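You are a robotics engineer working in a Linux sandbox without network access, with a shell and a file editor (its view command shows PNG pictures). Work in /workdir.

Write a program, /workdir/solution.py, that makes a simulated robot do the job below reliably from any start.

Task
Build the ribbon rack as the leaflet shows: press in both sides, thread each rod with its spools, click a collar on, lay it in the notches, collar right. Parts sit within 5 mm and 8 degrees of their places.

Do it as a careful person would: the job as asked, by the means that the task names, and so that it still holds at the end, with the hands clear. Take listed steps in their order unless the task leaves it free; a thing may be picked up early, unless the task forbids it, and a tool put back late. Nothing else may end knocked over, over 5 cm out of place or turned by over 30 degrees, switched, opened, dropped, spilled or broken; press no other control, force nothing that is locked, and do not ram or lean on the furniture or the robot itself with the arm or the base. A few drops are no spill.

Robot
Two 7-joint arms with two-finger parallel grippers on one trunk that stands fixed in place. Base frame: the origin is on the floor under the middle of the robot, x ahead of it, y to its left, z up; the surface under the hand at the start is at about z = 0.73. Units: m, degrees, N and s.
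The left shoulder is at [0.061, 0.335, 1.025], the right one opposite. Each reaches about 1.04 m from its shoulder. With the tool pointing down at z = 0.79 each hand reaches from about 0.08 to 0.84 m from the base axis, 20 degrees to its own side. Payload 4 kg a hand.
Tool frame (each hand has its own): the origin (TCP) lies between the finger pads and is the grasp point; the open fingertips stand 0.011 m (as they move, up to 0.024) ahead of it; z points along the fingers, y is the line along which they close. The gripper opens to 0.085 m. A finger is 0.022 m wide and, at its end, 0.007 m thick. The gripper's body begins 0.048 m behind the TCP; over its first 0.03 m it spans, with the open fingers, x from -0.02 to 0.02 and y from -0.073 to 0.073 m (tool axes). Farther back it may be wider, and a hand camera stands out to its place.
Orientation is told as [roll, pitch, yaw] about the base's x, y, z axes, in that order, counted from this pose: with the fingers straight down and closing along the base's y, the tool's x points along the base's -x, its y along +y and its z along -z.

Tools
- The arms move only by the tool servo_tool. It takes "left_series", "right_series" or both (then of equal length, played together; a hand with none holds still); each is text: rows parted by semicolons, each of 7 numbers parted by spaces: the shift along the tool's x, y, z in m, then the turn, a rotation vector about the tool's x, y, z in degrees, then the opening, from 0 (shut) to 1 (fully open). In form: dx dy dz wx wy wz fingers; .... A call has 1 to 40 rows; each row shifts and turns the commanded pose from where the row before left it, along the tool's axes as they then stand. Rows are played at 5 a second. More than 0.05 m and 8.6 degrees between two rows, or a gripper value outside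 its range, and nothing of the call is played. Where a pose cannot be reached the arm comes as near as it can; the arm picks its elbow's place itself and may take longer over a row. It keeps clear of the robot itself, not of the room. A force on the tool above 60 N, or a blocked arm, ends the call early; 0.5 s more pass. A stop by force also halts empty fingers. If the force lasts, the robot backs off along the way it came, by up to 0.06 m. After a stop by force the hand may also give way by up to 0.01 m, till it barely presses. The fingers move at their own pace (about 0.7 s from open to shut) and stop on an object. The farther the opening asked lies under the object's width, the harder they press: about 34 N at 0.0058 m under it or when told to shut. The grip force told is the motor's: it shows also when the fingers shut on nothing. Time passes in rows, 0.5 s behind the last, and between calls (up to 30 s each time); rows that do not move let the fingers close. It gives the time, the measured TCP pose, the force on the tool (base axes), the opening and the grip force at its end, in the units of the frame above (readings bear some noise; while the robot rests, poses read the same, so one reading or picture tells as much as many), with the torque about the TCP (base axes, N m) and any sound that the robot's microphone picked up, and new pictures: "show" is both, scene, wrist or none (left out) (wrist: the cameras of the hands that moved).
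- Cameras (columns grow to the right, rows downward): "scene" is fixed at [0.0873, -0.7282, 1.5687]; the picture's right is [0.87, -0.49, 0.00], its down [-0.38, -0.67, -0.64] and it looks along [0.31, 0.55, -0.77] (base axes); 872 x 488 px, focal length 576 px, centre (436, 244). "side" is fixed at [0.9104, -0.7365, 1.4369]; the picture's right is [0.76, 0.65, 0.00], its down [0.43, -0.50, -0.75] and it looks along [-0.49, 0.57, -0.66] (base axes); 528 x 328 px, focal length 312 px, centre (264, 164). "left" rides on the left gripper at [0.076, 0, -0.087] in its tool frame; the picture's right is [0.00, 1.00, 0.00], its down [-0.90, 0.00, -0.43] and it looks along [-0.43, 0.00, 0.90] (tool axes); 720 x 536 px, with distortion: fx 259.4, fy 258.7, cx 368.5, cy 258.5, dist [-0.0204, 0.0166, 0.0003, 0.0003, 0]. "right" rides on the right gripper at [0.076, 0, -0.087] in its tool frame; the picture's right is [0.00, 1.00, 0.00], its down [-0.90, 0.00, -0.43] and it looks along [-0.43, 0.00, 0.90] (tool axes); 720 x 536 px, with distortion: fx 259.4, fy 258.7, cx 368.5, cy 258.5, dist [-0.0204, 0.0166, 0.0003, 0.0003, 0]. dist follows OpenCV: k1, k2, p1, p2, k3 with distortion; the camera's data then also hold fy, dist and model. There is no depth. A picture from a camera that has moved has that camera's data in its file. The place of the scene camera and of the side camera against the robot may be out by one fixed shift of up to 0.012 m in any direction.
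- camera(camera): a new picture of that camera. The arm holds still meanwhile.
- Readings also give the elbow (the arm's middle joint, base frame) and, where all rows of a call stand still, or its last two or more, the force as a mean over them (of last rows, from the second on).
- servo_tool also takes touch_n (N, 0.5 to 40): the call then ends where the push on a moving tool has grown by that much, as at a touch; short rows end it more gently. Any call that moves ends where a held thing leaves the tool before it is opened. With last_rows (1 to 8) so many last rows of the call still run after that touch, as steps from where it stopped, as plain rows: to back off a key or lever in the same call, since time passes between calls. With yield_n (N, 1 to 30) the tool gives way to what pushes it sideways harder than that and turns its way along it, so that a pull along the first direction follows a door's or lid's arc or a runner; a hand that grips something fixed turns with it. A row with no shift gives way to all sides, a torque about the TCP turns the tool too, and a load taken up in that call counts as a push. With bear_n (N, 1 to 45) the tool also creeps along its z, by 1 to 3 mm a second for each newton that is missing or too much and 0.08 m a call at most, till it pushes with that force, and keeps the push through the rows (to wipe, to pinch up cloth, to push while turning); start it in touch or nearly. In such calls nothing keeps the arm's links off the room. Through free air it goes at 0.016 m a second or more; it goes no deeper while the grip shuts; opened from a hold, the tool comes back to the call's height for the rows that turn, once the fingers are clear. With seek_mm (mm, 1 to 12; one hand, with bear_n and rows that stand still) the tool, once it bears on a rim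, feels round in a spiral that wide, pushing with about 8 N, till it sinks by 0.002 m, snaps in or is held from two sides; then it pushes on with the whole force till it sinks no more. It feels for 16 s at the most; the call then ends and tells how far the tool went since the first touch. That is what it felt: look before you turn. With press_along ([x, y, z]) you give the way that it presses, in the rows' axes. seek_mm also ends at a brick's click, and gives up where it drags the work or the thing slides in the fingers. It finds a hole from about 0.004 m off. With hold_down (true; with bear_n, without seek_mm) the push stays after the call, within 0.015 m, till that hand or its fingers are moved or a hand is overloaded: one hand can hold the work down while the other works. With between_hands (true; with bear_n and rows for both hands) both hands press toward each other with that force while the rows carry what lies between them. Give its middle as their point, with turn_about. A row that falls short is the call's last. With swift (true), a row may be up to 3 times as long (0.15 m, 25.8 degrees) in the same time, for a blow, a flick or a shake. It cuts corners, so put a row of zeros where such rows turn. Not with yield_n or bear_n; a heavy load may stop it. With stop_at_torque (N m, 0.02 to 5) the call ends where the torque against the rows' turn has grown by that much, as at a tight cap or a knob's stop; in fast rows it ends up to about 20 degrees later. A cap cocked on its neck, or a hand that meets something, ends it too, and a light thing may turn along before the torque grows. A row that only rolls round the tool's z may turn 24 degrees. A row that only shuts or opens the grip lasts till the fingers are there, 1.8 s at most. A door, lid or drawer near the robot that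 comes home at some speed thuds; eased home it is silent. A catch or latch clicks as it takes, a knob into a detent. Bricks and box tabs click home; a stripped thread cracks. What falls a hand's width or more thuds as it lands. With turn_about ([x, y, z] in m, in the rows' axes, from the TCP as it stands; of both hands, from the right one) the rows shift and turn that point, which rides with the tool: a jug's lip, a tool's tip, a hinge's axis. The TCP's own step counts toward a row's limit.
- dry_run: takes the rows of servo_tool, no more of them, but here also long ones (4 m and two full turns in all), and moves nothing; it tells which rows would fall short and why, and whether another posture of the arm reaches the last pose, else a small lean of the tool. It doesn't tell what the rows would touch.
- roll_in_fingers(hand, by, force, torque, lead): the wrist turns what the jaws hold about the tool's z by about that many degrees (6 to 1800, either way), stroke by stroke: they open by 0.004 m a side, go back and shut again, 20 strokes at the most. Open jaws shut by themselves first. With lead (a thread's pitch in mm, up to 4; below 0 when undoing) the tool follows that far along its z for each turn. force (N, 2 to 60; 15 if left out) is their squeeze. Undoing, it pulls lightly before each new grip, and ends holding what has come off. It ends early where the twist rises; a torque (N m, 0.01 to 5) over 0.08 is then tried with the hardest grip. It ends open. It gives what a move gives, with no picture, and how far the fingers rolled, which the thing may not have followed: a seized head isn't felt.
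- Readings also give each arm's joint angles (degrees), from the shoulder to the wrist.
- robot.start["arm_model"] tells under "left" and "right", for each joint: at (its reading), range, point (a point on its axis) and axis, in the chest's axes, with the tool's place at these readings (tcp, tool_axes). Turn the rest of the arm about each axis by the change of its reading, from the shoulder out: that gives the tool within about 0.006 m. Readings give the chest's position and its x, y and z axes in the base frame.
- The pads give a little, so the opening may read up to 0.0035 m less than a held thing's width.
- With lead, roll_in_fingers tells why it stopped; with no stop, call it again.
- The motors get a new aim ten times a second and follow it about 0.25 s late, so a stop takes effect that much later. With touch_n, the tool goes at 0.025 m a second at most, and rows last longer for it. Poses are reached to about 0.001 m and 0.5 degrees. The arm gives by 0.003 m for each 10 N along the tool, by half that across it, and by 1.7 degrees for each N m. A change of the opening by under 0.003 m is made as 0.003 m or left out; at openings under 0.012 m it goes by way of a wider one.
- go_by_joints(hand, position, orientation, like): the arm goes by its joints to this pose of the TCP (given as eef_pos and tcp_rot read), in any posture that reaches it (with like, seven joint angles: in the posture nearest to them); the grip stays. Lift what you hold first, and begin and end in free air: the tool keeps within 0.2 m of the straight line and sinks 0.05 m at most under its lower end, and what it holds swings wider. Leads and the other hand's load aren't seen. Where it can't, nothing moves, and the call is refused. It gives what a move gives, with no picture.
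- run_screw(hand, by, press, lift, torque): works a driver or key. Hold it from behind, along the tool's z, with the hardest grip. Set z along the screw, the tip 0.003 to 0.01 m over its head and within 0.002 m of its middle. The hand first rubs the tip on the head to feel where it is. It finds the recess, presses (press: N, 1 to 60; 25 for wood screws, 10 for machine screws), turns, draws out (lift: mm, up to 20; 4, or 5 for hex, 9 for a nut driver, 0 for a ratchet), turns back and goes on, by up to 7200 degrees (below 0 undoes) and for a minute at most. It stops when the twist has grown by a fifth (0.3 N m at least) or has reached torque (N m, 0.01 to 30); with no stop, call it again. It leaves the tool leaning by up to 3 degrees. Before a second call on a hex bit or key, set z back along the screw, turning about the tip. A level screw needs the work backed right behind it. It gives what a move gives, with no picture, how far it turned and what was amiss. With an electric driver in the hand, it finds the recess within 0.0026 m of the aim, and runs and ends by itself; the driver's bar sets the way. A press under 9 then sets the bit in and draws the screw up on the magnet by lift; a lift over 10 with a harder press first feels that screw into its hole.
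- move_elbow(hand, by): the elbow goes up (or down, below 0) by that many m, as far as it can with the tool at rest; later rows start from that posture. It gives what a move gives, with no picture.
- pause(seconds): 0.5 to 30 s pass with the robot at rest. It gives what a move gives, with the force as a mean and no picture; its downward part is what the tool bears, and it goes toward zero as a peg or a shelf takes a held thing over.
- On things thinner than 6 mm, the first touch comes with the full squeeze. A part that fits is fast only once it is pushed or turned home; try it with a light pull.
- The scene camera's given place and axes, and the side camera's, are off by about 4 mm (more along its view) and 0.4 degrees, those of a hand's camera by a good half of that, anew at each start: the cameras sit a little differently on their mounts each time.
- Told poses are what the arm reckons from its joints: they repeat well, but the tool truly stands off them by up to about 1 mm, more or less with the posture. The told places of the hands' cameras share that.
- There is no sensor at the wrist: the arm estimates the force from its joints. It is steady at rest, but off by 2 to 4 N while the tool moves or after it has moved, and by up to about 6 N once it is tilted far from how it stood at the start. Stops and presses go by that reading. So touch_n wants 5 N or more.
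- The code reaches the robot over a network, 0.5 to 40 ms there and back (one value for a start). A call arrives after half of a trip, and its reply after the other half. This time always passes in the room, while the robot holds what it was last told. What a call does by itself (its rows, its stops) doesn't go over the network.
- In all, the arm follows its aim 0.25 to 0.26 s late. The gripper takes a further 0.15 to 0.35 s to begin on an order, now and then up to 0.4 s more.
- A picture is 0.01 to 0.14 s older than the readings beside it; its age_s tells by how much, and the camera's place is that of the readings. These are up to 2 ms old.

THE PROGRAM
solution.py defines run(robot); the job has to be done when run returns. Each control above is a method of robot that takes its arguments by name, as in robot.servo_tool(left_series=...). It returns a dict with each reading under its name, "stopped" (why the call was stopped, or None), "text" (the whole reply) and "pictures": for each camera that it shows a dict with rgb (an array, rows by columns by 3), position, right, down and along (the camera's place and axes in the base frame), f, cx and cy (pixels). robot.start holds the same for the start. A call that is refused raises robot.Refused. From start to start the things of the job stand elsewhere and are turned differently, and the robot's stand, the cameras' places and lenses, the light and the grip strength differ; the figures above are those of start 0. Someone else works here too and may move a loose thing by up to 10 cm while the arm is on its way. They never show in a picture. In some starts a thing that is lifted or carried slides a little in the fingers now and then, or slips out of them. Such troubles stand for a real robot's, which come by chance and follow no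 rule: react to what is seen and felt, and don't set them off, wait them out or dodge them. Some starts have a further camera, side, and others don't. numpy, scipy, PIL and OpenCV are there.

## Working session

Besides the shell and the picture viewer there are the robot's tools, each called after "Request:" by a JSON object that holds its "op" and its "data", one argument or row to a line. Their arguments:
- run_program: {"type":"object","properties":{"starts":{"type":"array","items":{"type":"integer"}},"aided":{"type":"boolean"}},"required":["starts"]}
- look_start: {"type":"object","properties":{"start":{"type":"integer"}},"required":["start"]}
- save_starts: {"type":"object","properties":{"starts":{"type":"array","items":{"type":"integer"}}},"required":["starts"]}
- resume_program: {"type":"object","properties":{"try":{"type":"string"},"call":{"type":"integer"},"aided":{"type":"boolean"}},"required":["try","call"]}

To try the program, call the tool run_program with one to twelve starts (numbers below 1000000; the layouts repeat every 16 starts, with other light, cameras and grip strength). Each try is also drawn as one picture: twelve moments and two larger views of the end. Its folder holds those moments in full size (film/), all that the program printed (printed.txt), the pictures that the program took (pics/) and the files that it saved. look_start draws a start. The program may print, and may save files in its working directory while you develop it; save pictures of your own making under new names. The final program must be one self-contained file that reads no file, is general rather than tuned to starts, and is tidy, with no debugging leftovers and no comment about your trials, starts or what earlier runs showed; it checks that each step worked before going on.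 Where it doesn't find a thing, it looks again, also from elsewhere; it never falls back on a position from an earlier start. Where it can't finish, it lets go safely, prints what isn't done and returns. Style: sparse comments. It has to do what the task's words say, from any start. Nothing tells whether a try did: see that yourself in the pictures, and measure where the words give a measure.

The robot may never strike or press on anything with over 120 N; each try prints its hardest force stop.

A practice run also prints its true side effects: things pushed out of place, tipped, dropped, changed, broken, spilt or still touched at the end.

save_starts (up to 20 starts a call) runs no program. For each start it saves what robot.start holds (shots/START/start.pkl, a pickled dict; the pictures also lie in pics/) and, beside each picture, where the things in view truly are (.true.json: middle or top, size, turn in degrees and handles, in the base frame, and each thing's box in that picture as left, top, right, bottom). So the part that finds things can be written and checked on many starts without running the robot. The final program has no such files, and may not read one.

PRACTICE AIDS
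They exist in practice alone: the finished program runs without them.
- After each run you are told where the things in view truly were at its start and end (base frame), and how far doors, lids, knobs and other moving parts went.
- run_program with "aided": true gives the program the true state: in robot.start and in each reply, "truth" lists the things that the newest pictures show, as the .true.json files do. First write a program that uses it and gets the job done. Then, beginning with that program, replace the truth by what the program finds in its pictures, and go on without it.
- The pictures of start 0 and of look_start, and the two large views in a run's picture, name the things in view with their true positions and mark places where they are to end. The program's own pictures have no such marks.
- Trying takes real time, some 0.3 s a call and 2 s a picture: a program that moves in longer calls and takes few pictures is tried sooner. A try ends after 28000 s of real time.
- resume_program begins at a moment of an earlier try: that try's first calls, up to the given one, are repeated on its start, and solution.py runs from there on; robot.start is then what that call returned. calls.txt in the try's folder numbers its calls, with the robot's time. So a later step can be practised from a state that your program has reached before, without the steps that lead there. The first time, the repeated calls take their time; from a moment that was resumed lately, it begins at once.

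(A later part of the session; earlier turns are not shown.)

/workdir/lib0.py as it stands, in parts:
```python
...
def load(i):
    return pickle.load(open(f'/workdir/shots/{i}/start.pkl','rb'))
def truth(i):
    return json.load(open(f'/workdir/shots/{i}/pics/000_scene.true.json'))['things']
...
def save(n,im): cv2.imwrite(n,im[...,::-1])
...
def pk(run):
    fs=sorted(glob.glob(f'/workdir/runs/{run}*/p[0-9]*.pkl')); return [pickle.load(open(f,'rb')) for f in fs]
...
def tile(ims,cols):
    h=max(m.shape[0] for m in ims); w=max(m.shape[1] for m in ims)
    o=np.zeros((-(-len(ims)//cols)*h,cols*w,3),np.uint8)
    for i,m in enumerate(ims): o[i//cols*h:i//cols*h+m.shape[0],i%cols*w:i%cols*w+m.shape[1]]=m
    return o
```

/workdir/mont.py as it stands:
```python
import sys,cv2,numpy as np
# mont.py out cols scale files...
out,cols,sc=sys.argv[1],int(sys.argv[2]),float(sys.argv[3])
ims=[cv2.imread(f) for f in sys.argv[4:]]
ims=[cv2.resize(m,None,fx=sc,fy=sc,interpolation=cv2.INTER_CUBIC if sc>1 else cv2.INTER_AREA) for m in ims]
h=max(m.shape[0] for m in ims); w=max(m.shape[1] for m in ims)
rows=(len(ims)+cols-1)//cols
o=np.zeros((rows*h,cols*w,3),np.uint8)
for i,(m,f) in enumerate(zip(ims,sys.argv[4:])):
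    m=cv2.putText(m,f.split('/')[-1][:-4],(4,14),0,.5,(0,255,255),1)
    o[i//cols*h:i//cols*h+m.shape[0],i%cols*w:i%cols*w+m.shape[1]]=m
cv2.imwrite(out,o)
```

View /workdir/start0/pics/000_scene.png

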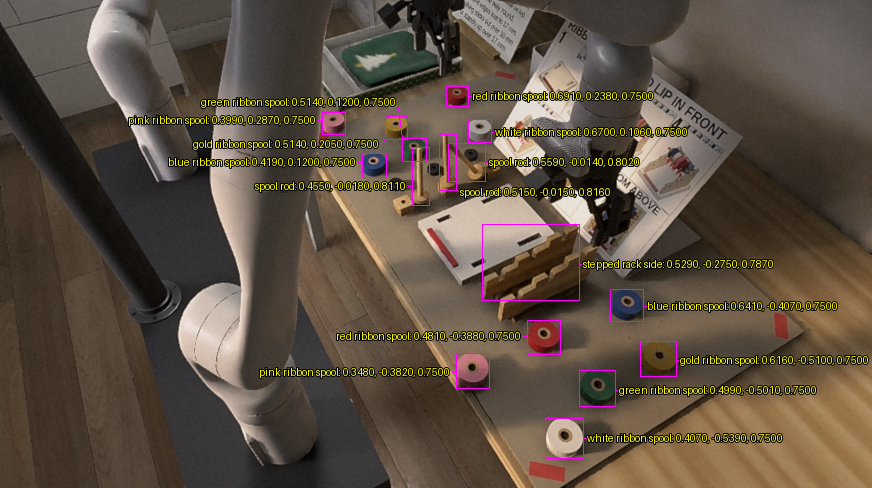

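```bash
cd /workdir && cat dev/e2.py dev/e4.py dev/e4h.py dev/e5.py dev/m1.py; ls v runs/003_start4 runs/005_start4 runs/006_start4
```

```text
def run(robot):
    b=setup(robot)
    s=np.array([.579,-.175,0])
    P=lambda x,y,z: s+np.array([x,y,z])
    r=gj(b,'left',P(-.1,.5,1.05),lean(150,35)); print(r['text'])
    def shot(h,p,R,via=None):
        if via is not None:
            if gj(b,h,via,R) is None: return
        b.go(h,p,R,tail=2); b.pic(h)
    # right hand: base and sides
    shot('right',P(-.0,.13,.90),lean(180,35),P(-.05,.13,1.02))
    shot('right',P(-.07,.13,.80),lean(180,35))
    shot('right',P(.03,.12,.80),lean(180,30))
    b.go('right',P(-.05,.1,1.0))
    shot('right',P(-.03,-.02,.88),lean(180,35))
    b.go('right',P(-.05,-.05,1.0))
    shot('right',P(.0,-.09,.85),lean(-90,60,False),P(0,-.15,1.0))
    shot('right',P(.0,-.07,.83),lean(-90,60,False))
    b.go('right',P(-.05,-.15,1.0))
    shot('right',P(.0,.1,.95),lean(-90,30),P(-.05,0,1.02))
    shot('right',P(.0,.1,.95),lean(-135,30))
    shot('right',P(-.03,.1,.95),lean(140,20))
    b.go('right',P(-.1,-.2,1.05),lean(180,30))
    # left hand: rods
    shot('left',P(-.11,.33,.84),lean(90,60,False),P(-.11,.38,1.0))
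    shot('left',P(-.11,.30,.82),lean(90,65,False))
    shot('left',P(-.11,.29,.89),lean(90,65,False))
    b.go('left',P(-.11,.38,1.0))
    shot('left',P(-.11,.345,.79),lean(90,38),P(-.11,.38,1.0))
    shot('left',P(-.11,.395,.79),lean(90,38))
    shot('left',P(-.11,.26,.92),lean(90,38))
    shot('left',P(-.03,.26,.97),lean(135,38))
    shot('left',P(-.03,.2,.97),lean(180,30))
    print(robot.dry_run(left_series='0 0 0.3 0 0 0 1; 0 0 0.3 0 0 0 1;0 0 0 0 0 170 1'))
    b.pic('scene')
def step(b,h,d,n=1,**k):
    p,R=b.pose(h); r=b.play(h,[[*(R.T@np.array(d)/n),0,0,0,b.g[h]]]*n,**k)
    q,Q=b.pose(h)
    extra=[l for l in r['text'].split('\n') if not l.startswith(('left_','right_','chest','time_s')) and 'joints allow' not in l]
    print('  step',np.round(np.array(d)*1e3,1),'pos',np.round(q*1e3,1),'rot',r[h+'_tcp_rot'],'F',r[h+'_contact_force'],'T',r[h+'_ft_torque'],'gap',r[h+'_finger_gap'],r[h+'_finger_force'],extra)
    return r
def fine(b,h,p,R):
    b.go(h,p,R,tail=1)
    for i in range(2): b.go(h,p,R,tail=1)
def run(robot):
    b=setup(robot)
    gj(b,'left',[.45,.35,1.05],lean(150,35))
    R=lean(180,15)
    gj(b,'right',[.55,-.174,1.0],R)
    fine(b,'right',[.59,-.1738,.88],R); b.pic('right')
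    b.grip('right',.33,3)
    fine(b,'right',[.592,-.1738,.815],R)
    b.grip('right',0,4); b.pic('right')
    for i in range(3): step(b,'right',[0,0,.005])
    b.go('right',[.592,-.1738,.87],R); b.pic('right')
    y=-.0488+.0615
    fine(b,'right',[.592,y,.87],R); b.pic('right')
    fine(b,'right',[.592,y,.837],R); b.pic('right'); b.pic('scene')
    for i in range(14):
        r=step(b,'right',[0,0,-.002])
        if r['right_contact_force'][2]>45: break
    b.pic('right')
    b.go('right',b.pose('right')[0],R)
    for i in range(6):
        r=step(b,'right',[0,0,.003])
        if r['right_contact_force'][2]<-4: break
    b.grip('right',.4,3)
    b.go('right',[.592,y,.93],R); b.pic('right')
    b.go('right',[.5,-.15,1.0],R); b.pic('right')
    # spool
    R=lean(120,38)
    b.go('left',[.469,.221,.87],R,g=.8);
    fine(b,'left',[.4694,.2213,.763],R); b.grip('left',.5,4); b.pic('left')
    b.go('left',[.4694,.2213,.93],R)
    fine(b,'left',[.4692,.0862,.92],R); b.pic('left')
    b.go('left',[.4692,.0862,.905],R); b.pic('left')
    for i in range(10): step(b,'left',[0,0,-.008])
    b.pic('left')
    b.grip('left',.75,3); b.pic('left')
    b.go('left',[.4692,.0862,.93],R); b.pic('left')
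    for k,(x,yy) in enumerate([(.564,.2212),(.5641,.3063),(.4812,.3724)]):
        b.go('left',[x,yy,.93],R,g=.78)
        fine(b,'left',[x,yy,.763],R); b.grip('left',.5,4)
        b.go('left',[x,yy,.93],R)
        fine(b,'left',[.4692,.0862,.915],R)
        b.go('left',[.4692,.0862,.82+.02*k],R,step=.006,touch_n=8)
        b.grip('left',.75,3)
        b.go('left',[.4692,.0862,.93],R)
    b.pic('left')
    R=lean(120,10)
    b.go('left',[.4842,.1513,.93],R,g=.55)
    fine(b,'left',[.4842,.1513,.766],R); b.grip('left',0,4); b.pic('left')
    b.go('left',[.4842,.1513,.93],R)
    fine(b,'left',[.4692,.0862,.92],R); b.pic('left')
    for i in range(28):
        r=step(b,'left',[0,0,-.002])
        if r['left_contact_force'][2]>40: break
    b.pic('left')
    b.grip('left',.55,3)
    b.go('left',[.4692,.0862,.95],R); b.pic('left')
    b.go('left',[.45,.3,1.0],R)
def step(b,h,d,n=1,**k):
    p,R=b.pose(h); r=b.play(h,[[*(R.T@np.array(d)/n),0,0,0,b.g[h]]]*n,**k)
    q,Q=b.pose(h)
    extra=[l for l in r['text'].split('\n') if not l.startswith(('left_','right_','chest','time_s')) and 'joints allow' not in l]
    print('  step',np.round(np.array(d)*1e3,1),'pos',np.round(q*1e3,1),'rot',r[h+'_tcp_rot'],'F',r[h+'_contact_force'],'T',r[h+'_ft_torque'],'gap',r[h+'_finger_gap'],r[h+'_finger_force'],extra)
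    return r
def fine(b,h,p,R):
    b.go(h,p,R,tail=1)
    for i in range(2): b.go(h,p,R,tail=1)
def run(robot):
    b=setup(robot)
    R=lean(180,15); y=-.0488+.0615
    b.go('right',[.592,y,.9],R,g=.33)
    fine(b,'right',[.592,y,.8226],R); b.grip('right',0,4)
    for i in range(14):
        r=step(b,'right',[0,0,-.003])
        if r['right_contact_force'][2]>45 or 'heard' in r['text']: break
    for i in range(14):
        r=step(b,'right',[0,0,.003])
        if r['right_contact_force'][2]<-4: break
    b.grip('right',.4,3)
    b.go('right',[.592,y,.93],R); 
    b.go('right',[.592,-.2138,.93],R,g=.33); b.pic('right')
    fine(b,'right',[.592,-.2138,.815],R); b.grip('right',0,4); b.pic('right')
    y=-.0488-.0615
    b.go('right',[.592,-.2138,.87],R); b.go('right',[.592,y,.87],R);
    fine(b,'right',[.592,y,.837],R)
    p,Q=b.pose('right')
    r=b.play('right',[[0]*7]*10,bear_n=8,seek_mm=3,press_along=[float(v) for v in Q.T@[0,0,-1]]); print(r['text'])
    p,Q=b.pose('right')
    r=b.play('right',[[0]*7]*15,bear_n=40,press_along=[float(v) for v in Q.T@[0,0,-1]]); print(r['text'])
    step(b,'right',[0,0,0]);
    b.grip('right',.4,3); step(b,'right',[0,0,0]);
    b.go('right',[.592,y,.93],R); b.pic('right')
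    b.go('left',[.4,.4,1.1])
    b.go('right',[.42,-.05,1.0],R,g=.8)
    # assembly
    al=60
    G=lean(200,al,False); c=np.array([.4692,.0862,.813])
    gj(b,'right',c-G[:,2]*.07+[0,0,.12],G)
    b.go('right',c-G[:,2]*.07,G); b.pic('right')
    fine(b,'right',c-G[:,2]*.014,G); b.pic('right'); b.grip('right',0,4)
    b.go('right',c-G[:,2]*.014+[0,0,.03],G); b.pic('right')
    b.go('right',c-G[:,2]*.014+[0,0,.15],G); b.pic('scene')
    rel=G.T@np.array([0,0,1.])
    roll=np.radians(25); a=np.radians(al)
    ax=np.array([0,-1.,0]); n=np.array([-np.sin(roll),0,np.cos(roll)])
    z=-(ax*np.cos(a)+n*np.sin(a)); x=-(ax*np.sin(a)-n*np.cos(a))
    L=np.c_[x,np.cross(z,x),z]; print(rel,L.T@ax)
    c=np.array([.5788+.062,-.0488+.0025,.757-.01+.079+.0045])
    b.go('right',c-L[:,2]*.014+[-.08,0,.12],L,ang=5); b.pic('right'); b.pic('scene')
    fine(b,'right',c-L[:,2]*.014+[0,0,.03],L); b.pic('right'); b.pic('scene')
    for i in range(20):
        r=step(b,'right',[0,0,-.002])
        if r['right_contact_force'][2]>9: break
    b.pic('right')
    step(b,'right',[0,0,.003])
    b.grip('right',.68,3); b.pic('right')
    b.go('right',c-L[:,2]*.1,L); b.pic('right'); b.pic('scene')
import sys; sys.path.insert(0,'/workdir/dev')
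from ba import *
cal=pickle.load(open('/workdir/dev/cal003.pkl','rb'))
def fixd(p,h):
    q=Sh(p,h).cam(cal[h]); c=dict(p); c.update(position=q.p,right=q.R[:,0],down=q.R[:,1],along=q.R[:,2]); return c
D=pk('003')[:-1]; C=[fixd(d['pic'],'right' if i<9 else 'left') for i,d in enumerate(D)]
D2=pk('002'); C2=[fixd(d['pic'],'right' if i<11 else 'left') for i,d in enumerate(D2[:-1])]
b=np.array([.5748,-.0488,.739])
if __name__=='__main__':
    for t in (25,28,30,32):
      ims=[]
    a=np.radians(30)
    ims=[plane(c,b+[.155,0,0],[0,-1,0],[np.sin(a),0,np.cos(a)],(-.26,.26),(-.03,.39),.0008,grid=.02) for c in (C2[2],C2[4],C[14],C[15],C[6],C[16])]
    save('v/m.png',tile(ims,3))
    ims=[plane(c,b,[0,-1,0],[1,0,0],(-.8,.0),(-.3,.5),.0012,grid=.05) for c in (C2[11],C[16],load(4)['pictures']['scene'])]
    save('v/m2.png',tile(ims,3))
runs/003_start4:
calls.txt
film
film.png
p00_right.pkl
p01_right.pkl
p02_right.pkl
p03_right.pkl
p04_right.pkl
p05_right.pkl
p06_right.pkl
p07_right.pkl
p08_right.pkl
p09_left.pkl
p10_left.pkl
p11_left.pkl
p12_left.pkl
p13_left.pkl
p14_left.pkl
p15_left.pkl
p16_left.pkl
p17_scene.pkl
pics
printed.txt
solution.py

runs/005_start4:
calls.txt
film
film.png
p00_right.pkl
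p01_right.pkl
p02_right.pkl
p03_right.pkl
p04_right.pkl
p05_scene.pkl
p06_right.pkl
p07_right.pkl
p08_right.pkl
p09_left.pkl
p10_left.pkl
p11_left.pkl
p12_left.pkl
p13_left.pkl
p14_left.pkl
p15_left.pkl
p16_left.pkl
p17_left.pkl
p18_left.pkl
p19_left.pkl
pics
printed.txt
solution.py

runs/006_start4:
calls.txt
film
film.png
p00_right.pkl
p01_right.pkl
p02_right.pkl
p03_right.pkl
p04_right.pkl
p05_right.pkl
p06_scene.pkl
p07_right.pkl
p08_scene.pkl
p09_right.pkl
p10_scene.pkl
p11_right.pkl
p12_right.pkl
p13_right.pkl
p14_scene.pkl
pics
printed.txt
solution.py

v:
left_0.png
left_12.png
left_4.png
left_8.png
m.png
m2.png
o.png
right_0.png
right_12.png
right_4.png
right_8.png
scene_0.png
scene_12.png
scene_4.png
scene_8.png
side_0.png
side_12.png
side_4.png
side_8.png
```

```bash
cd /workdir && python -c "
from lib0 import *
import json
for i in range(16):
    T=truth(i); s=[t for t in T if 'side' in t['name']][0]
    b=np.array(s['centre'])+[-.004,.125,0]; b[2]=0
    print(i,b[:2].round(3))
    for t in T:
        if 'rod' in t['name']: print('   ',{k:(np.round(np.array(v)-b,3).tolist() if k=='centre' else v) for k,v in t.items() if k not in('name','box')})
"; python -c "
from lib0 import *
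s=load(0); print(s.keys()); print(s['text']); print({k:v for k,v in s['pictures']['left'].items() if k!='rgb'}); print(s['arm_model'])
for i in range(16):
    s=load(i); print(i,s['left_eef_pos'],s['right_eef_pos'],list(s['pictures']),s['pictures']['scene']['position'],s['chest position'])
"
```

```text
0 [ 0.525 -0.15 ]
    {'centre': [-0.07, 0.132, 0.811], 'size': [0.034, 0.034, 0.145], 'yaw': 141.0, 'tilt': 0, 'foot_top_z': [0.739, 0.884]}
    {'centre': [-0.01, 0.135, 0.816], 'size': [0.034, 0.034, 0.145], 'yaw': -90.0, 'tilt': 4, 'foot_top_z': [0.743, 0.89]}
    {'centre': [0.034, 0.136, 0.802], 'size': [0.034, 0.034, 0.145], 'yaw': 135.0, 'tilt': 33, 'foot_top_z': [0.728, 0.875]}
1 [ 0.475 -0.05 ]
    {'centre': [-0.074, 0.13, 0.811], 'size': [0.034, 0.034, 0.145], 'yaw': -26.0, 'tilt': 0, 'foot_top_z': [0.739, 0.884]}
    {'centre': [-0.006, 0.135, 0.815], 'size': [0.034, 0.034, 0.145], 'yaw': -90.0, 'tilt': 0, 'foot_top_z': [0.743, 0.888]}
    {'centre': [0.162, 0.145, 0.796], 'size': [0.034, 0.034, 0.145], 'yaw': -93.0, 'tilt': 42, 'foot_top_z': [0.729, 0.862]}
2 [0.525 0.05 ]
    {'centre': [-0.104, 0.228, 0.764], 'size': [0.034, 0.034, 0.145], 'yaw': 44.0, 'tilt': 81, 'foot_top_z': [0.733, 0.796]}
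    {'centre': [0.086, 0.169, 0.751], 'size': [0.034, 0.034, 0.145], 'yaw': -62.0, 'tilt': 96, 'foot_top_z': [0.72, 0.781]}
    {'centre': [0.094, 0.135, 0.815], 'size': [0.034, 0.034, 0.145], 'yaw': -91.0, 'tilt': 0, 'foot_top_z': [0.743, 0.888]}
3 [ 0.475 -0.05 ]
    {'centre': [-0.14, 0.115, 0.811], 'size': [0.034, 0.034, 0.145], 'yaw': -162.0, 'tilt': 0, 'foot_top_z': [0.739, 0.884]}
    {'centre': [-0.006, 0.135, 0.815], 'size': [0.034, 0.034, 0.145], 'yaw': -84.0, 'tilt': 0, 'foot_top_z': [0.743, 0.888]}
    {'centre': [-0.005, 0.164, 0.751], 'size': [0.034, 0.034, 0.145], 'yaw': 67.0, 'tilt': 96, 'foot_top_z': [0.719, 0.782]}
4 [ 0.575 -0.05 ]
    {'centre': [-0.106, 0.135, 0.815], 'size': [0.034, 0.034, 0.145], 'yaw': -90.0, 'tilt': 0, 'foot_top_z': [0.743, 0.888]}
    {'centre': [-0.006, 0.135, 0.815], 'size': [0.034, 0.034, 0.145], 'yaw': -90.0, 'tilt': 0, 'foot_top_z': [0.743, 0.888]}
    {'centre': [0.094, 0.135, 0.815], 'size': [0.034, 0.034, 0.145], 'yaw': -90.0, 'tilt': 0, 'foot_top_z': [0.743, 0.888]}
5 [ 0.575 -0.15 ]
    {'centre': [-0.005, 0.108, 0.751], 'size': [0.034, 0.034, 0.145], 'yaw': 85.0, 'tilt': 96, 'foot_top_z': [0.72, 0.781]}
    {'centre': [-0.006, 0.135, 0.815], 'size': [0.034, 0.034, 0.145], 'yaw': -90.0, 'tilt': 0, 'foot_top_z': [0.743, 0.888]}
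    {'centre': [0.094, 0.135, 0.815], 'size': [0.034, 0.034, 0.145], 'yaw': -90.0, 'tilt': 0, 'foot_top_z': [0.743, 0.888]}
6 [ 0.675 -0.05 ]
    {'centre': [-0.023, 0.18, 0.751], 'size': [0.034, 0.034, 0.145], 'yaw': -92.0, 'tilt': 96, 'foot_top_z': [0.719, 0.782]}
    {'centre': [-0.006, 0.135, 0.815], 'size': [0.034, 0.034, 0.145], 'yaw': -90.0, 'tilt': 0, 'foot_top_z': [0.743, 0.888]}
    {'centre': [0.102, 0.047, 0.763], 'size': [0.034, 0.034, 0.145], 'yaw': 0.0, 'tilt': 90, 'foot_top_z': [0.743, 0.782]}
7 [0.575 0.05 ]
    {'centre': [-0.107, 0.136, 0.815], 'size': [0.034, 0.034, 0.145], 'yaw': -92.0, 'tilt': 0, 'foot_top_z': [0.743, 0.888]}
    {'centre': [-0.101, 0.098, 0.751], 'size': [0.034, 0.034, 0.145], 'yaw': -55.0, 'tilt': 96, 'foot_top_z': [0.724, 0.778]}
    {'centre': [0.094, 0.135, 0.815], 'size': [0.034, 0.034, 0.145], 'yaw': -90.0, 'tilt': 0, 'foot_top_z': [0.743, 0.888]}
8 [0.575 0.   ]
    {'centre': [-0.01, 0.102, 0.758], 'size': [0.034, 0.034, 0.145], 'yaw': -112.0, 'tilt': 87, 'foot_top_z': [0.731, 0.786]}
    {'centre': [-0.006, 0.135, 0.815], 'size': [0.034, 0.034, 0.145], 'yaw': -89.0, 'tilt': 0, 'foot_top_z': [0.743, 0.888]}
    {'centre': [0.094, 0.135, 0.815], 'size': [0.034, 0.034, 0.145], 'yaw': -90.0, 'tilt': 0, 'foot_top_z': [0.743, 0.888]}
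9 [0.625 0.05 ]
    {'centre': [-0.113, 0.238, 0.751], 'size': [0.034, 0.034, 0.145], 'yaw': 156.0, 'tilt': 96, 'foot_top_z': [0.719, 0.782]}
    {'centre': [-0.006, 0.135, 0.815], 'size': [0.034, 0.034, 0.145], 'yaw': -89.0, 'tilt': 0, 'foot_top_z': [0.743, 0.888]}
    {'centre': [0.009, 0.179, 0.751], 'size': [0.034, 0.034, 0.145], 'yaw': 76.0, 'tilt': 96, 'foot_top_z': [0.724, 0.778]}
10 [ 0.525 -0.15 ]
    {'centre': [-0.106, 0.135, 0.815], 'size': [0.034, 0.034, 0.145], 'yaw': -90.0, 'tilt': 0, 'foot_top_z': [0.743, 0.888]}
    {'centre': [-0.006, 0.136, 0.815], 'size': [0.034, 0.034, 0.145], 'yaw': -94.0, 'tilt': 0, 'foot_top_z': [0.743, 0.888]}
    {'centre': [-0.012, 0.109, 0.751], 'size': [0.034, 0.034, 0.145], 'yaw': 70.0, 'tilt': 96, 'foot_top_z': [0.724, 0.778]}
11 [ 0.575 -0.1  ]
    {'centre': [-0.106, 0.135, 0.815], 'size': [0.034, 0.034, 0.145], 'yaw': -90.0, 'tilt': 0, 'foot_top_z': [0.743, 0.888]}
    {'centre': [-0.006, 0.135, 0.815], 'size': [0.034, 0.034, 0.145], 'yaw': -90.0, 'tilt': 0, 'foot_top_z': [0.743, 0.888]}
    {'centre': [0.061, 0.14, 0.811], 'size': [0.034, 0.034, 0.145], 'yaw': -93.0, 'tilt': 0, 'foot_top_z': [0.739, 0.884]}
12 [ 0.625 -0.15 ]
    {'centre': [-0.106, 0.135, 0.815], 'size': [0.034, 0.034, 0.145], 'yaw': -90.0, 'tilt': 0, 'foot_top_z': [0.743, 0.888]}
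    {'centre': [0.09, 0.106, 0.751], 'size': [0.034, 0.034, 0.145], 'yaw': -126.0, 'tilt': 96, 'foot_top_z': [0.72, 0.781]}
    {'centre': [0.094, 0.135, 0.815], 'size': [0.034, 0.034, 0.145], 'yaw': -90.0, 'tilt': 0, 'foot_top_z': [0.743, 0.888]}
13 [ 0.575 -0.1  ]
    {'centre': [-0.064, 0.118, 0.811], 'size': [0.034, 0.034, 0.145], 'yaw': 65.0, 'tilt': 0, 'foot_top_z': [0.739, 0.884]}
    {'centre': [-0.006, 0.135, 0.815], 'size': [0.034, 0.034, 0.145], 'yaw': -90.0, 'tilt': 0, 'foot_top_z': [0.743, 0.888]}
    {'centre': [0.094, 0.135, 0.815], 'size': [0.034, 0.034, 0.145], 'yaw': -90.0, 'tilt': 0, 'foot_top_z': [0.743, 0.888]}
14 [ 0.475 -0.15 ]
    {'centre': [-0.029, 0.069, 0.765], 'size': [0.034, 0.034, 0.145], 'yaw': -138.0, 'tilt': 80, 'foot_top_z': [0.731, 0.799]}
    {'centre': [-0.006, 0.136, 0.815], 'size': [0.034, 0.034, 0.145], 'yaw': -91.0, 'tilt': 0, 'foot_top_z': [0.743, 0.888]}
    {'centre': [0.0, 0.109, 0.766], 'size': [0.034, 0.034, 0.145], 'yaw': -40.0, 'tilt': 79, 'foot_top_z': [0.733, 0.798]}
15 [ 0.575 -0.05 ]
    {'centre': [-0.013, 0.182, 0.751], 'size': [0.034, 0.034, 0.145], 'yaw': -84.0, 'tilt': 96, 'foot_top_z': [0.724, 0.778]}
    {'centre': [0.091, 0.088, 0.759], 'size': [0.034, 0.034, 0.145], 'yaw': 75.0, 'tilt': 87, 'foot_top_z': [0.731, 0.787]}
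    {'centre': [0.094, 0.135, 0.815], 'size': [0.034, 0.034, 0.145], 'yaw': -90.0, 'tilt': 0, 'foot_top_z': [0.743, 0.888]}
dict_keys(['stopped', 'text', 'time_s', 'left_eef_pos', 'left_tcp_rot', 'left_contact_force', 'left_ft_torque', 'left_finger_gap', 'left_finger_force', 'left_joint angles', 'left_elbow', 'right_eef_pos', 'right_tcp_rot', 'right_contact_force', 'right_ft_torque', 'right_finger_gap', 'right_finger_force', 'right_joint angles', 'right_elbow', 'chest position', 'chest axes', 'pictures', 'arm_model'])
time_s: 0.0
left_eef_pos: [0.5369, 0.0795, 0.9894]
left_tcp_rot: [0.0, 0.0, 0.0]
left_contact_force: [0.0, 0.0, 0.0]
left_ft_torque: [0.0, 0.0, 0.0]
left_finger_gap: 0.0853
left_finger_force: 0.1
left_joint angles: [14.8, 36.1, -24.0, 69.5, 14.2, 77.3, 142.2]
left_elbow: [0.299, 0.2729, 1.3662]
right_eef_pos: [0.5148, -0.3589, 0.9969]
right_tcp_rot: [-0.1, -0.1, 0.1]
right_contact_force: [0.0, 0.0, 0.0]
right_ft_torque: [0.0, 0.0, 0.0]
right_finger_gap: 0.0853
right_finger_force: 0.1
right_joint angles: [30.1, 27.9, 52.2, 89.0, -22.5, 74.1, -154.8]
right_elbow: [0.2378, -0.2359, 1.3939]
chest position: [-0.0, 0.0, 1.0249]
chest axes: [[1.0, 0.0, 0.0], [0.0, 1.0, 0.0], [0.0, 0.0, 1.0]]
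{'position': array([0.4605, 0.0794, 1.0763]), 'right': array([5.0e-04, 1.0e+00, 1.3e-03]), 'down': array([ 0.9036, -0.001 ,  0.4284]), 'along': array([ 0.4284,  0.001 , -0.9036]), 'f': 259.4, 'cx': 368.5, 'cy': 258.5, 'fy': 258.7, 'dist': array([-0.0204,  0.0166,  0.0003,  0.0003,  0.    ]), 'model': 'radial', 'age_s': 0.127}
{'left': {'at': [14.83, 36.06, -24.03, 69.47, 14.23, 77.34, 142.17], 'range': [[-175.0, 175.0], [-126.0, 126.0], [-175.0, 175.0], [2.0, 145.0], [-175.0, 175.0], [-117.0, 117.0], [-175.0, 175.0]], 'point': [[0.06, 0.33, -0.1284], [0.0614, 0.3352, 0.0], [0.1827, 0.3097, 0.1701], [0.2989, 0.2729, 0.3417], [0.456, 0.143, 0.2974], [0.5374, 0.0795, 0.2741], [0.5372, 0.0795, 0.1066]], 'axis': [[0.0, 0.0, -1.0], [0.2559, 0.9667, 0.0], [0.569, -0.1507, 0.8084], [0.552, 0.7986, -0.2397], [0.7703, -0.5985, -0.22], [0.6136, 0.7896, 0.0001], [-0.0006, 0.0006, -1.0]], 'slides': [False, False, False, False, False, False, False], 'tcp': [0.5371, 0.0796, -0.0354], 'tool_axes': [[-1.0, 0.0004, 0.0006], [0.0004, 1.0, 0.0006], [-0.0006, 0.0006, -1.0]]}, 'right': {'at': [30.07, 27.91, 52.2, 89.01, -22.55, 74.11, -154.8], 'range': [[-175.0, 175.0], [-126.0, 126.0], [-175.0, 175.0], [2.0, 145.0], [-175.0, 175.0], [-117.0, 117.0], [-175.0, 175.0]], 'point': [[0.06, -0.33, -0.1284], [0.0627, -0.3347, 0.0], [0.1511, -0.2908, 0.1859], [0.2382, -0.2359, 0.3695], [0.4218, -0.3154, 0.3105], [0.5141, -0.3585, 0.2817], [0.5145, -0.3586, 0.1143]], 'axis': [[0.0, 0.0, 1.0], [-0.501, 0.8655, 0.0], [-0.4051, -0.2345, -0.8837], [0.2972, 0.8803, -0.3698], [-0.8715, 0.4083, 0.2716], [0.4241, 0.9056, -0.0008], [-0.0017, 0.0017, 1.0]], 'slides': [False, False, False, False, False, False, False], 'tcp': [0.5148, -0.3589, -0.0278], 'tool_axes': [[-1.0, -0.0019, -0.0017], [-0.0019, 1.0, -0.0017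], [0.0017, -0.0017, -1.0]]}}
0 [0.5369, 0.0795, 0.9894] [0.5148, -0.3589, 0.9969] ['scene', 'right', 'left', 'side'] [ 0.0873 -0.7282  1.5687] [-0.0, 0.0, 1.0249]
1 [0.424, 0.1773, 1.0832] [0.4894, -0.236, 1.0295] ['scene', 'right', 'left', 'side'] [ 0.8786 -0.5559  1.5595] [0.0001, 0.0002, 1.0248]
2 [0.449, 0.3061, 1.0517] [0.3747, -0.0309, 1.0367] ['scene', 'right', 'left', 'side'] [ 0.1382 -0.6603  1.4739] [-0.0001, 0.0, 1.025]
3 [0.4316, 0.1583, 1.0702] [0.4149, -0.1976, 1.0862] ['scene', 'right', 'left', 'side'] [ 0.0668 -0.8207  1.4049] [0.0, 0.0001, 1.0247]
4 [0.4961, 0.222, 0.9888] [0.4305, -0.1617, 1.0723] ['scene', 'right', 'left', 'side'] [ 0.9887 -0.3978  1.6484] [0.0, -0.0, 1.0248]
5 [0.4436, 0.1217, 1.0555] [0.4704, -0.272, 1.0741] ['scene', 'right', 'left', 'side'] [ 0.0605 -0.8133  1.3695] [-0.0, -0.0001, 1.0247]
6 [0.4764, 0.2613, 1.079] [0.4982, -0.2182, 0.9935] ['scene', 'right', 'left', 'side'] [ 1.0346 -0.703   1.4822] [-0.0, -0.0001, 1.0249]
7 [0.4735, 0.3742, 1.02] [0.3744, -0.0362, 1.0505] ['scene', 'right', 'left', 'side'] [ 0.0315 -0.9598  1.6211] [0.0, -0.0001, 1.0246]
8 [0.4713, 0.2711, 1.0229] [0.5197, -0.1579, 1.01] ['scene', 'right', 'left', 'side'] [ 0.0622 -0.7409  1.3658] [0.0001, -0.0, 1.0249]
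9 [0.4937, 0.2951, 1.0544] [0.3724, -0.0538, 1.0617] ['scene', 'right', 'left', 'side'] [ 0.2449 -0.7364  1.3789] [-0.0, -0.0001, 1.0247]
10 [0.4408, 0.1314, 1.0537] [0.528, -0.3467, 0.9981] ['scene', 'right', 'left', 'side'] [ 0.1026 -0.7648  1.5519] [-0.0, -0.0002, 1.0248]
11 [0.437, 0.1414, 1.0607] [0.4074, -0.2138, 1.0838] ['scene', 'right', 'left', 'side'] [ 0.0984 -0.8524  1.3822] [0.0001, 0.0, 1.0249]
12 [0.5273, 0.1315, 1.029] [0.5286, -0.336, 1.0063] ['scene', 'right', 'left', 'side'] [ 1.0485 -0.3432  1.6972] [-0.0, -0.0001, 1.0247]
13 [0.4303, 0.1625, 1.0564] [0.505, -0.2006, 1.0077] ['scene', 'right', 'left', 'side'] [ 0.1518 -1.0784  1.6182] [0.0, -0.0, 1.0249]
14 [0.4548, 0.0695, 1.0841] [0.5569, -0.4672, 0.9882] ['scene', 'right', 'left', 'side'] [ 0.1246 -0.8219  1.5305] [0.0, 0.0001, 1.0248]
15 [0.5004, 0.2122, 1.0093] [0.5102, -0.1877, 0.9807] ['scene', 'right', 'left', 'side'] [ 0.9074 -0.6705  1.5393] [0.0, 0.0001, 1.0248]
```

```bash
cd /workdir && python -c "
from lib0 import *
D=pk('003')
save('v/m.png',tile([D[i]['pic']['rgb'] for i in (0,6,7,14,15,16)],3))
"
```

```text
(no output)
```

View /workdir/v/m.png

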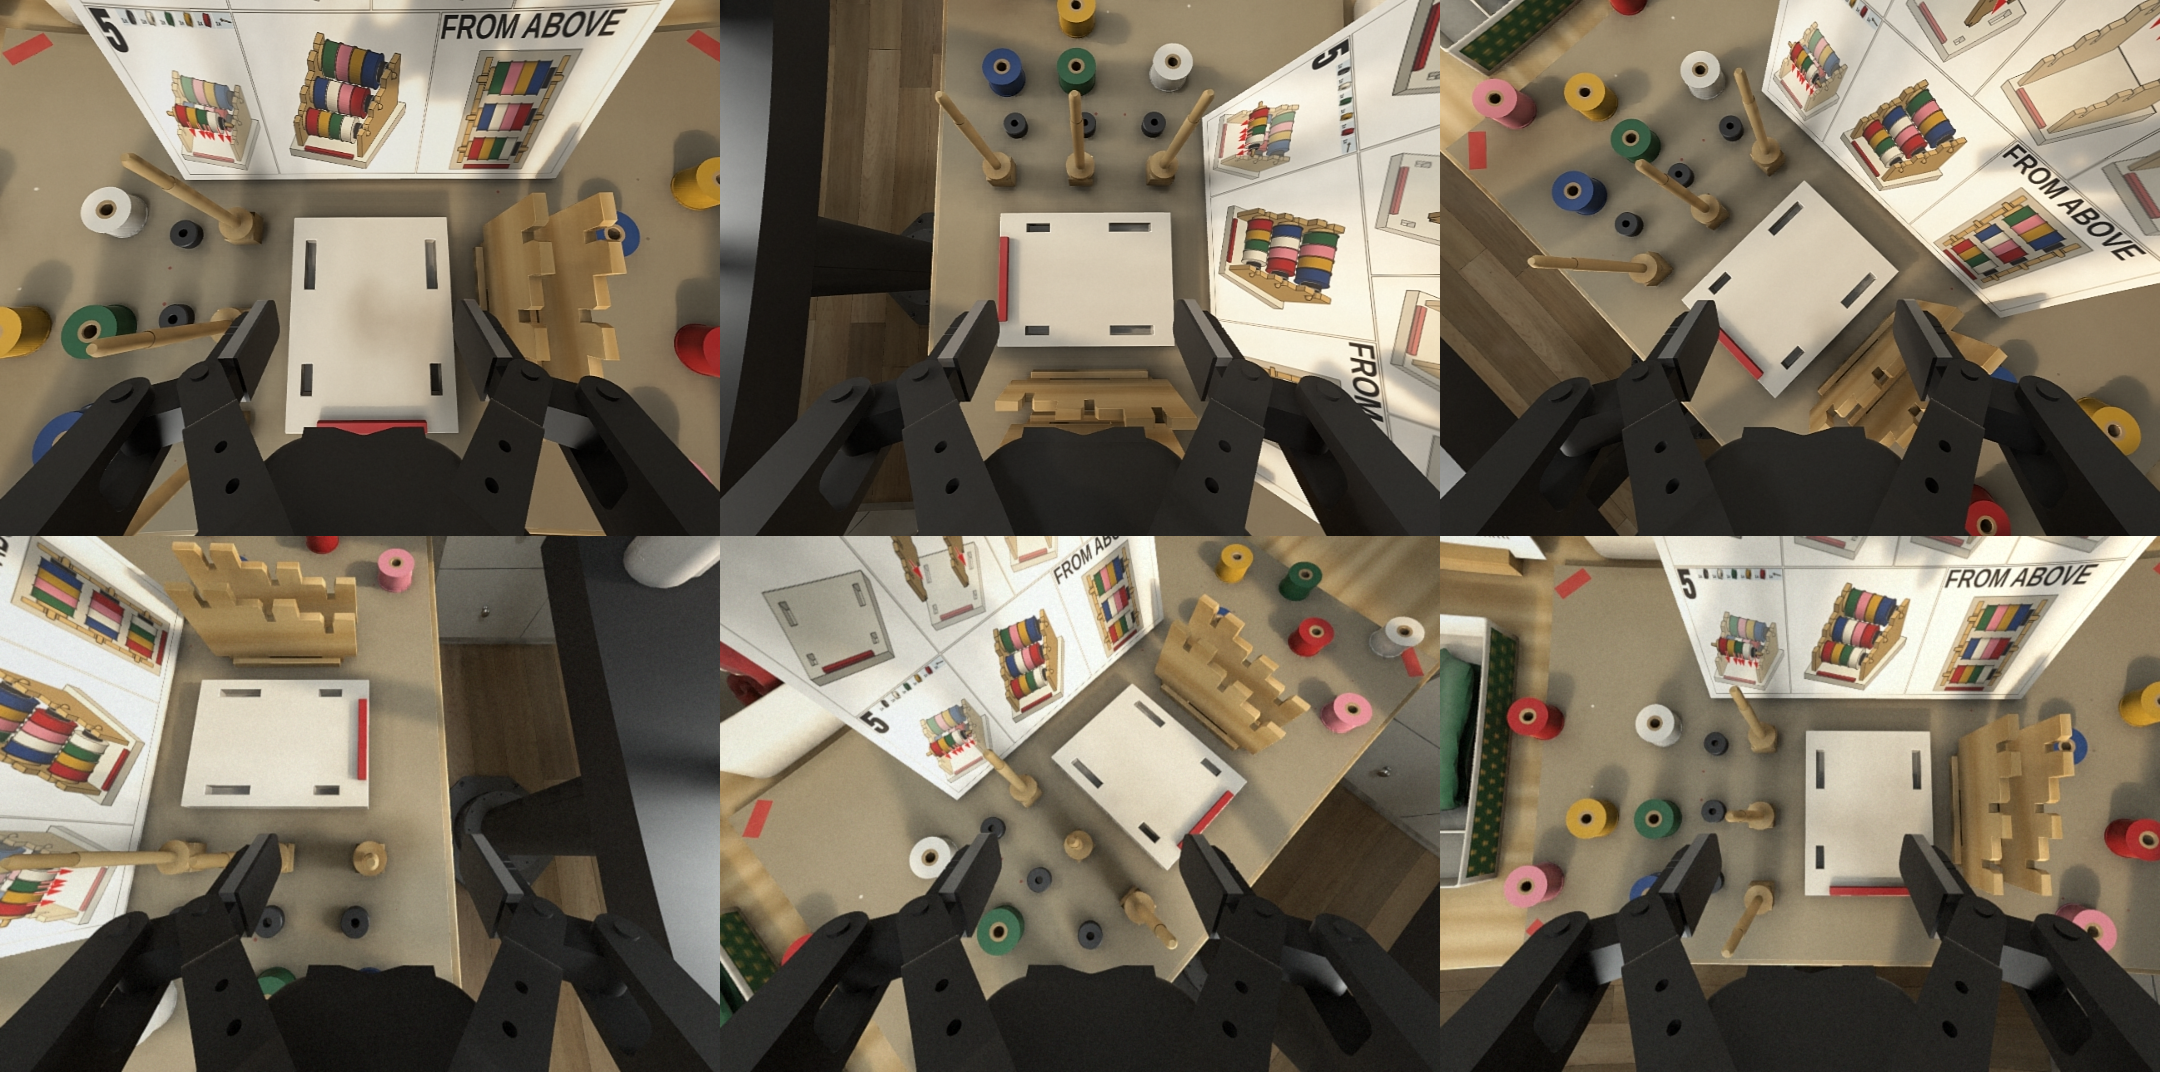

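Request:
{"op": "save_starts", "data": {
  "starts": [16,17,18,19,20,21,22,23,24,25,26,27,28,29,30,31]
}}

```text
shots/16: start.pkl, pics/000_scene.true.json, pics/000_right.true.json, pics/000_left.true.json, pics/000_side.true.json
shots/17: start.pkl, pics/000_scene.true.json, pics/000_right.true.json, pics/000_left.true.json, pics/000_side.true.json
shots/18: start.pkl, pics/000_scene.true.json, pics/000_right.true.json, pics/000_left.true.json, pics/000_side.true.json
shots/19: start.pkl, pics/000_scene.true.json, pics/000_right.true.json, pics/000_left.true.json, pics/000_side.true.json
shots/20: start.pkl, pics/000_scene.true.json, pics/000_right.true.json, pics/000_left.true.json, pics/000_side.true.json
shots/21: start.pkl, pics/000_scene.true.json, pics/000_right.true.json, pics/000_left.true.json, pics/000_side.true.json
shots/22: start.pkl, pics/000_scene.true.json, pics/000_right.true.json, pics/000_left.true.json, pics/000_side.true.json
shots/23: start.pkl, pics/000_scene.true.json, pics/000_right.true.json, pics/000_left.true.json, pics/000_side.true.json
shots/24: start.pkl, pics/000_scene.true.json, pics/000_right.true.json, pics/000_left.true.json, pics/000_side.true.json
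shots/25: start.pkl, pics/000_scene.true.json, pics/000_right.true.json, pics/000_left.true.json, pics/000_side.true.json
shots/26: start.pkl, pics/000_scene.true.json, pics/000_right.true.json, pics/000_left.true.json, pics/000_side.true.json
shots/27: start.pkl, pics/000_scene.true.json, pics/000_right.true.json, pics/000_left.true.json, pics/000_side.true.json
shots/28: start.pkl, pics/000_scene.true.json, pics/000_right.true.json, pics/000_left.true.json, pics/000_side.true.json
shots/29: start.pkl, pics/000_scene.true.json, pics/000_right.true.json, pics/000_left.true.json, pics/000_side.true.json
shots/30: start.pkl, pics/000_scene.true.json, pics/000_right.true.json, pics/000_left.true.json, pics/000_side.true.json
shots/31: start.pkl, pics/000_scene.true.json, pics/000_right.true.json, pics/000_left.true.json, pics/000_side.true.json
```

```bash
cd /workdir && python -c "
from lib0 import *
import json
for i in range(16):
    A=truth(i);B=truth(i+16)
    d=[]
    for t in A:
        m=min(np.linalg.norm(np.array(t['centre'])-u['centre']) for u in B if u['name']==t['name'])
        d.append(m)
    print(i,len(A),len(B),np.round(max(d),4), load(i)['left_eef_pos'], load(i+16)['left_eef_pos'], list(load(i+16)['pictures']))
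"
python mont.py v/m.png 4 0.6 $(for i in 16 17 18 19 20 21 22 23 24 25 26 27 28 29 30 31; do cp shots/$i/pics/000_left.png /tmp/l$i.png; echo /tmp/l$i.png; done)
```

```text
0 16 16 0.001 [0.5369, 0.0795, 0.9894] [0.4533, 0.0771, 1.0665] ['scene', 'right', 'left', 'side']
1 16 16 0.0 [0.424, 0.1773, 1.0832] [0.4304, 0.163, 1.0818] ['scene', 'right', 'left', 'side']
2 16 16 0.0 [0.449, 0.3061, 1.0517] [0.4684, 0.4167, 1.0441] ['scene', 'right', 'left', 'side']
3 16 16 0.0 [0.4316, 0.1583, 1.0702] [0.5417, 0.3152, 0.9815] ['scene', 'right', 'left', 'side']
4 16 16 0.0 [0.4961, 0.222, 0.9888] [0.4796, 0.2557, 1.0759] ['scene', 'right', 'left', 'side']
5 16 16 0.0 [0.4436, 0.1217, 1.0555] [0.5342, 0.0994, 1.0002] ['scene', 'right', 'left', 'side']
6 16 16 0.0 [0.4764, 0.2613, 1.079] [0.4893, 0.2377, 1.0561] ['scene', 'right', 'left', 'side']
7 16 16 0.001 [0.4735, 0.3742, 1.02] [0.4614, 0.3505, 1.0427] ['scene', 'right', 'left', 'side']
8 16 16 0.0 [0.4713, 0.2711, 1.0229] [0.4901, 0.2363, 0.9817] ['scene', 'right', 'left', 'side']
9 16 16 0.0 [0.4937, 0.2951, 1.0544] [0.5318, 0.4343, 1.0513] ['scene', 'right', 'left', 'side']
10 16 16 0.001 [0.4408, 0.1314, 1.0537] [0.5289, 0.1228, 1.0284] ['scene', 'right', 'left', 'side']
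11 16 16 0.0 [0.437, 0.1414, 1.0607] [0.4471, 0.1076, 1.0409] ['scene', 'right', 'left', 'side']
12 16 16 0.0 [0.5273, 0.1315, 1.029] [0.4496, 0.096, 1.0592] ['scene', 'right', 'left', 'side']
13 16 16 0.001 [0.4303, 0.1625, 1.0564] [0.5154, 0.1718, 1.0072] ['scene', 'right', 'left', 'side']
14 16 16 0.001 [0.4548, 0.0695, 1.0841] [0.3734, 0.0449, 1.0281] ['scene', 'right', 'left', 'side']
15 16 16 0.0 [0.5004, 0.2122, 1.0093] [0.5183, 0.1625, 1.0284] ['scene', 'right', 'left', 'side']
```

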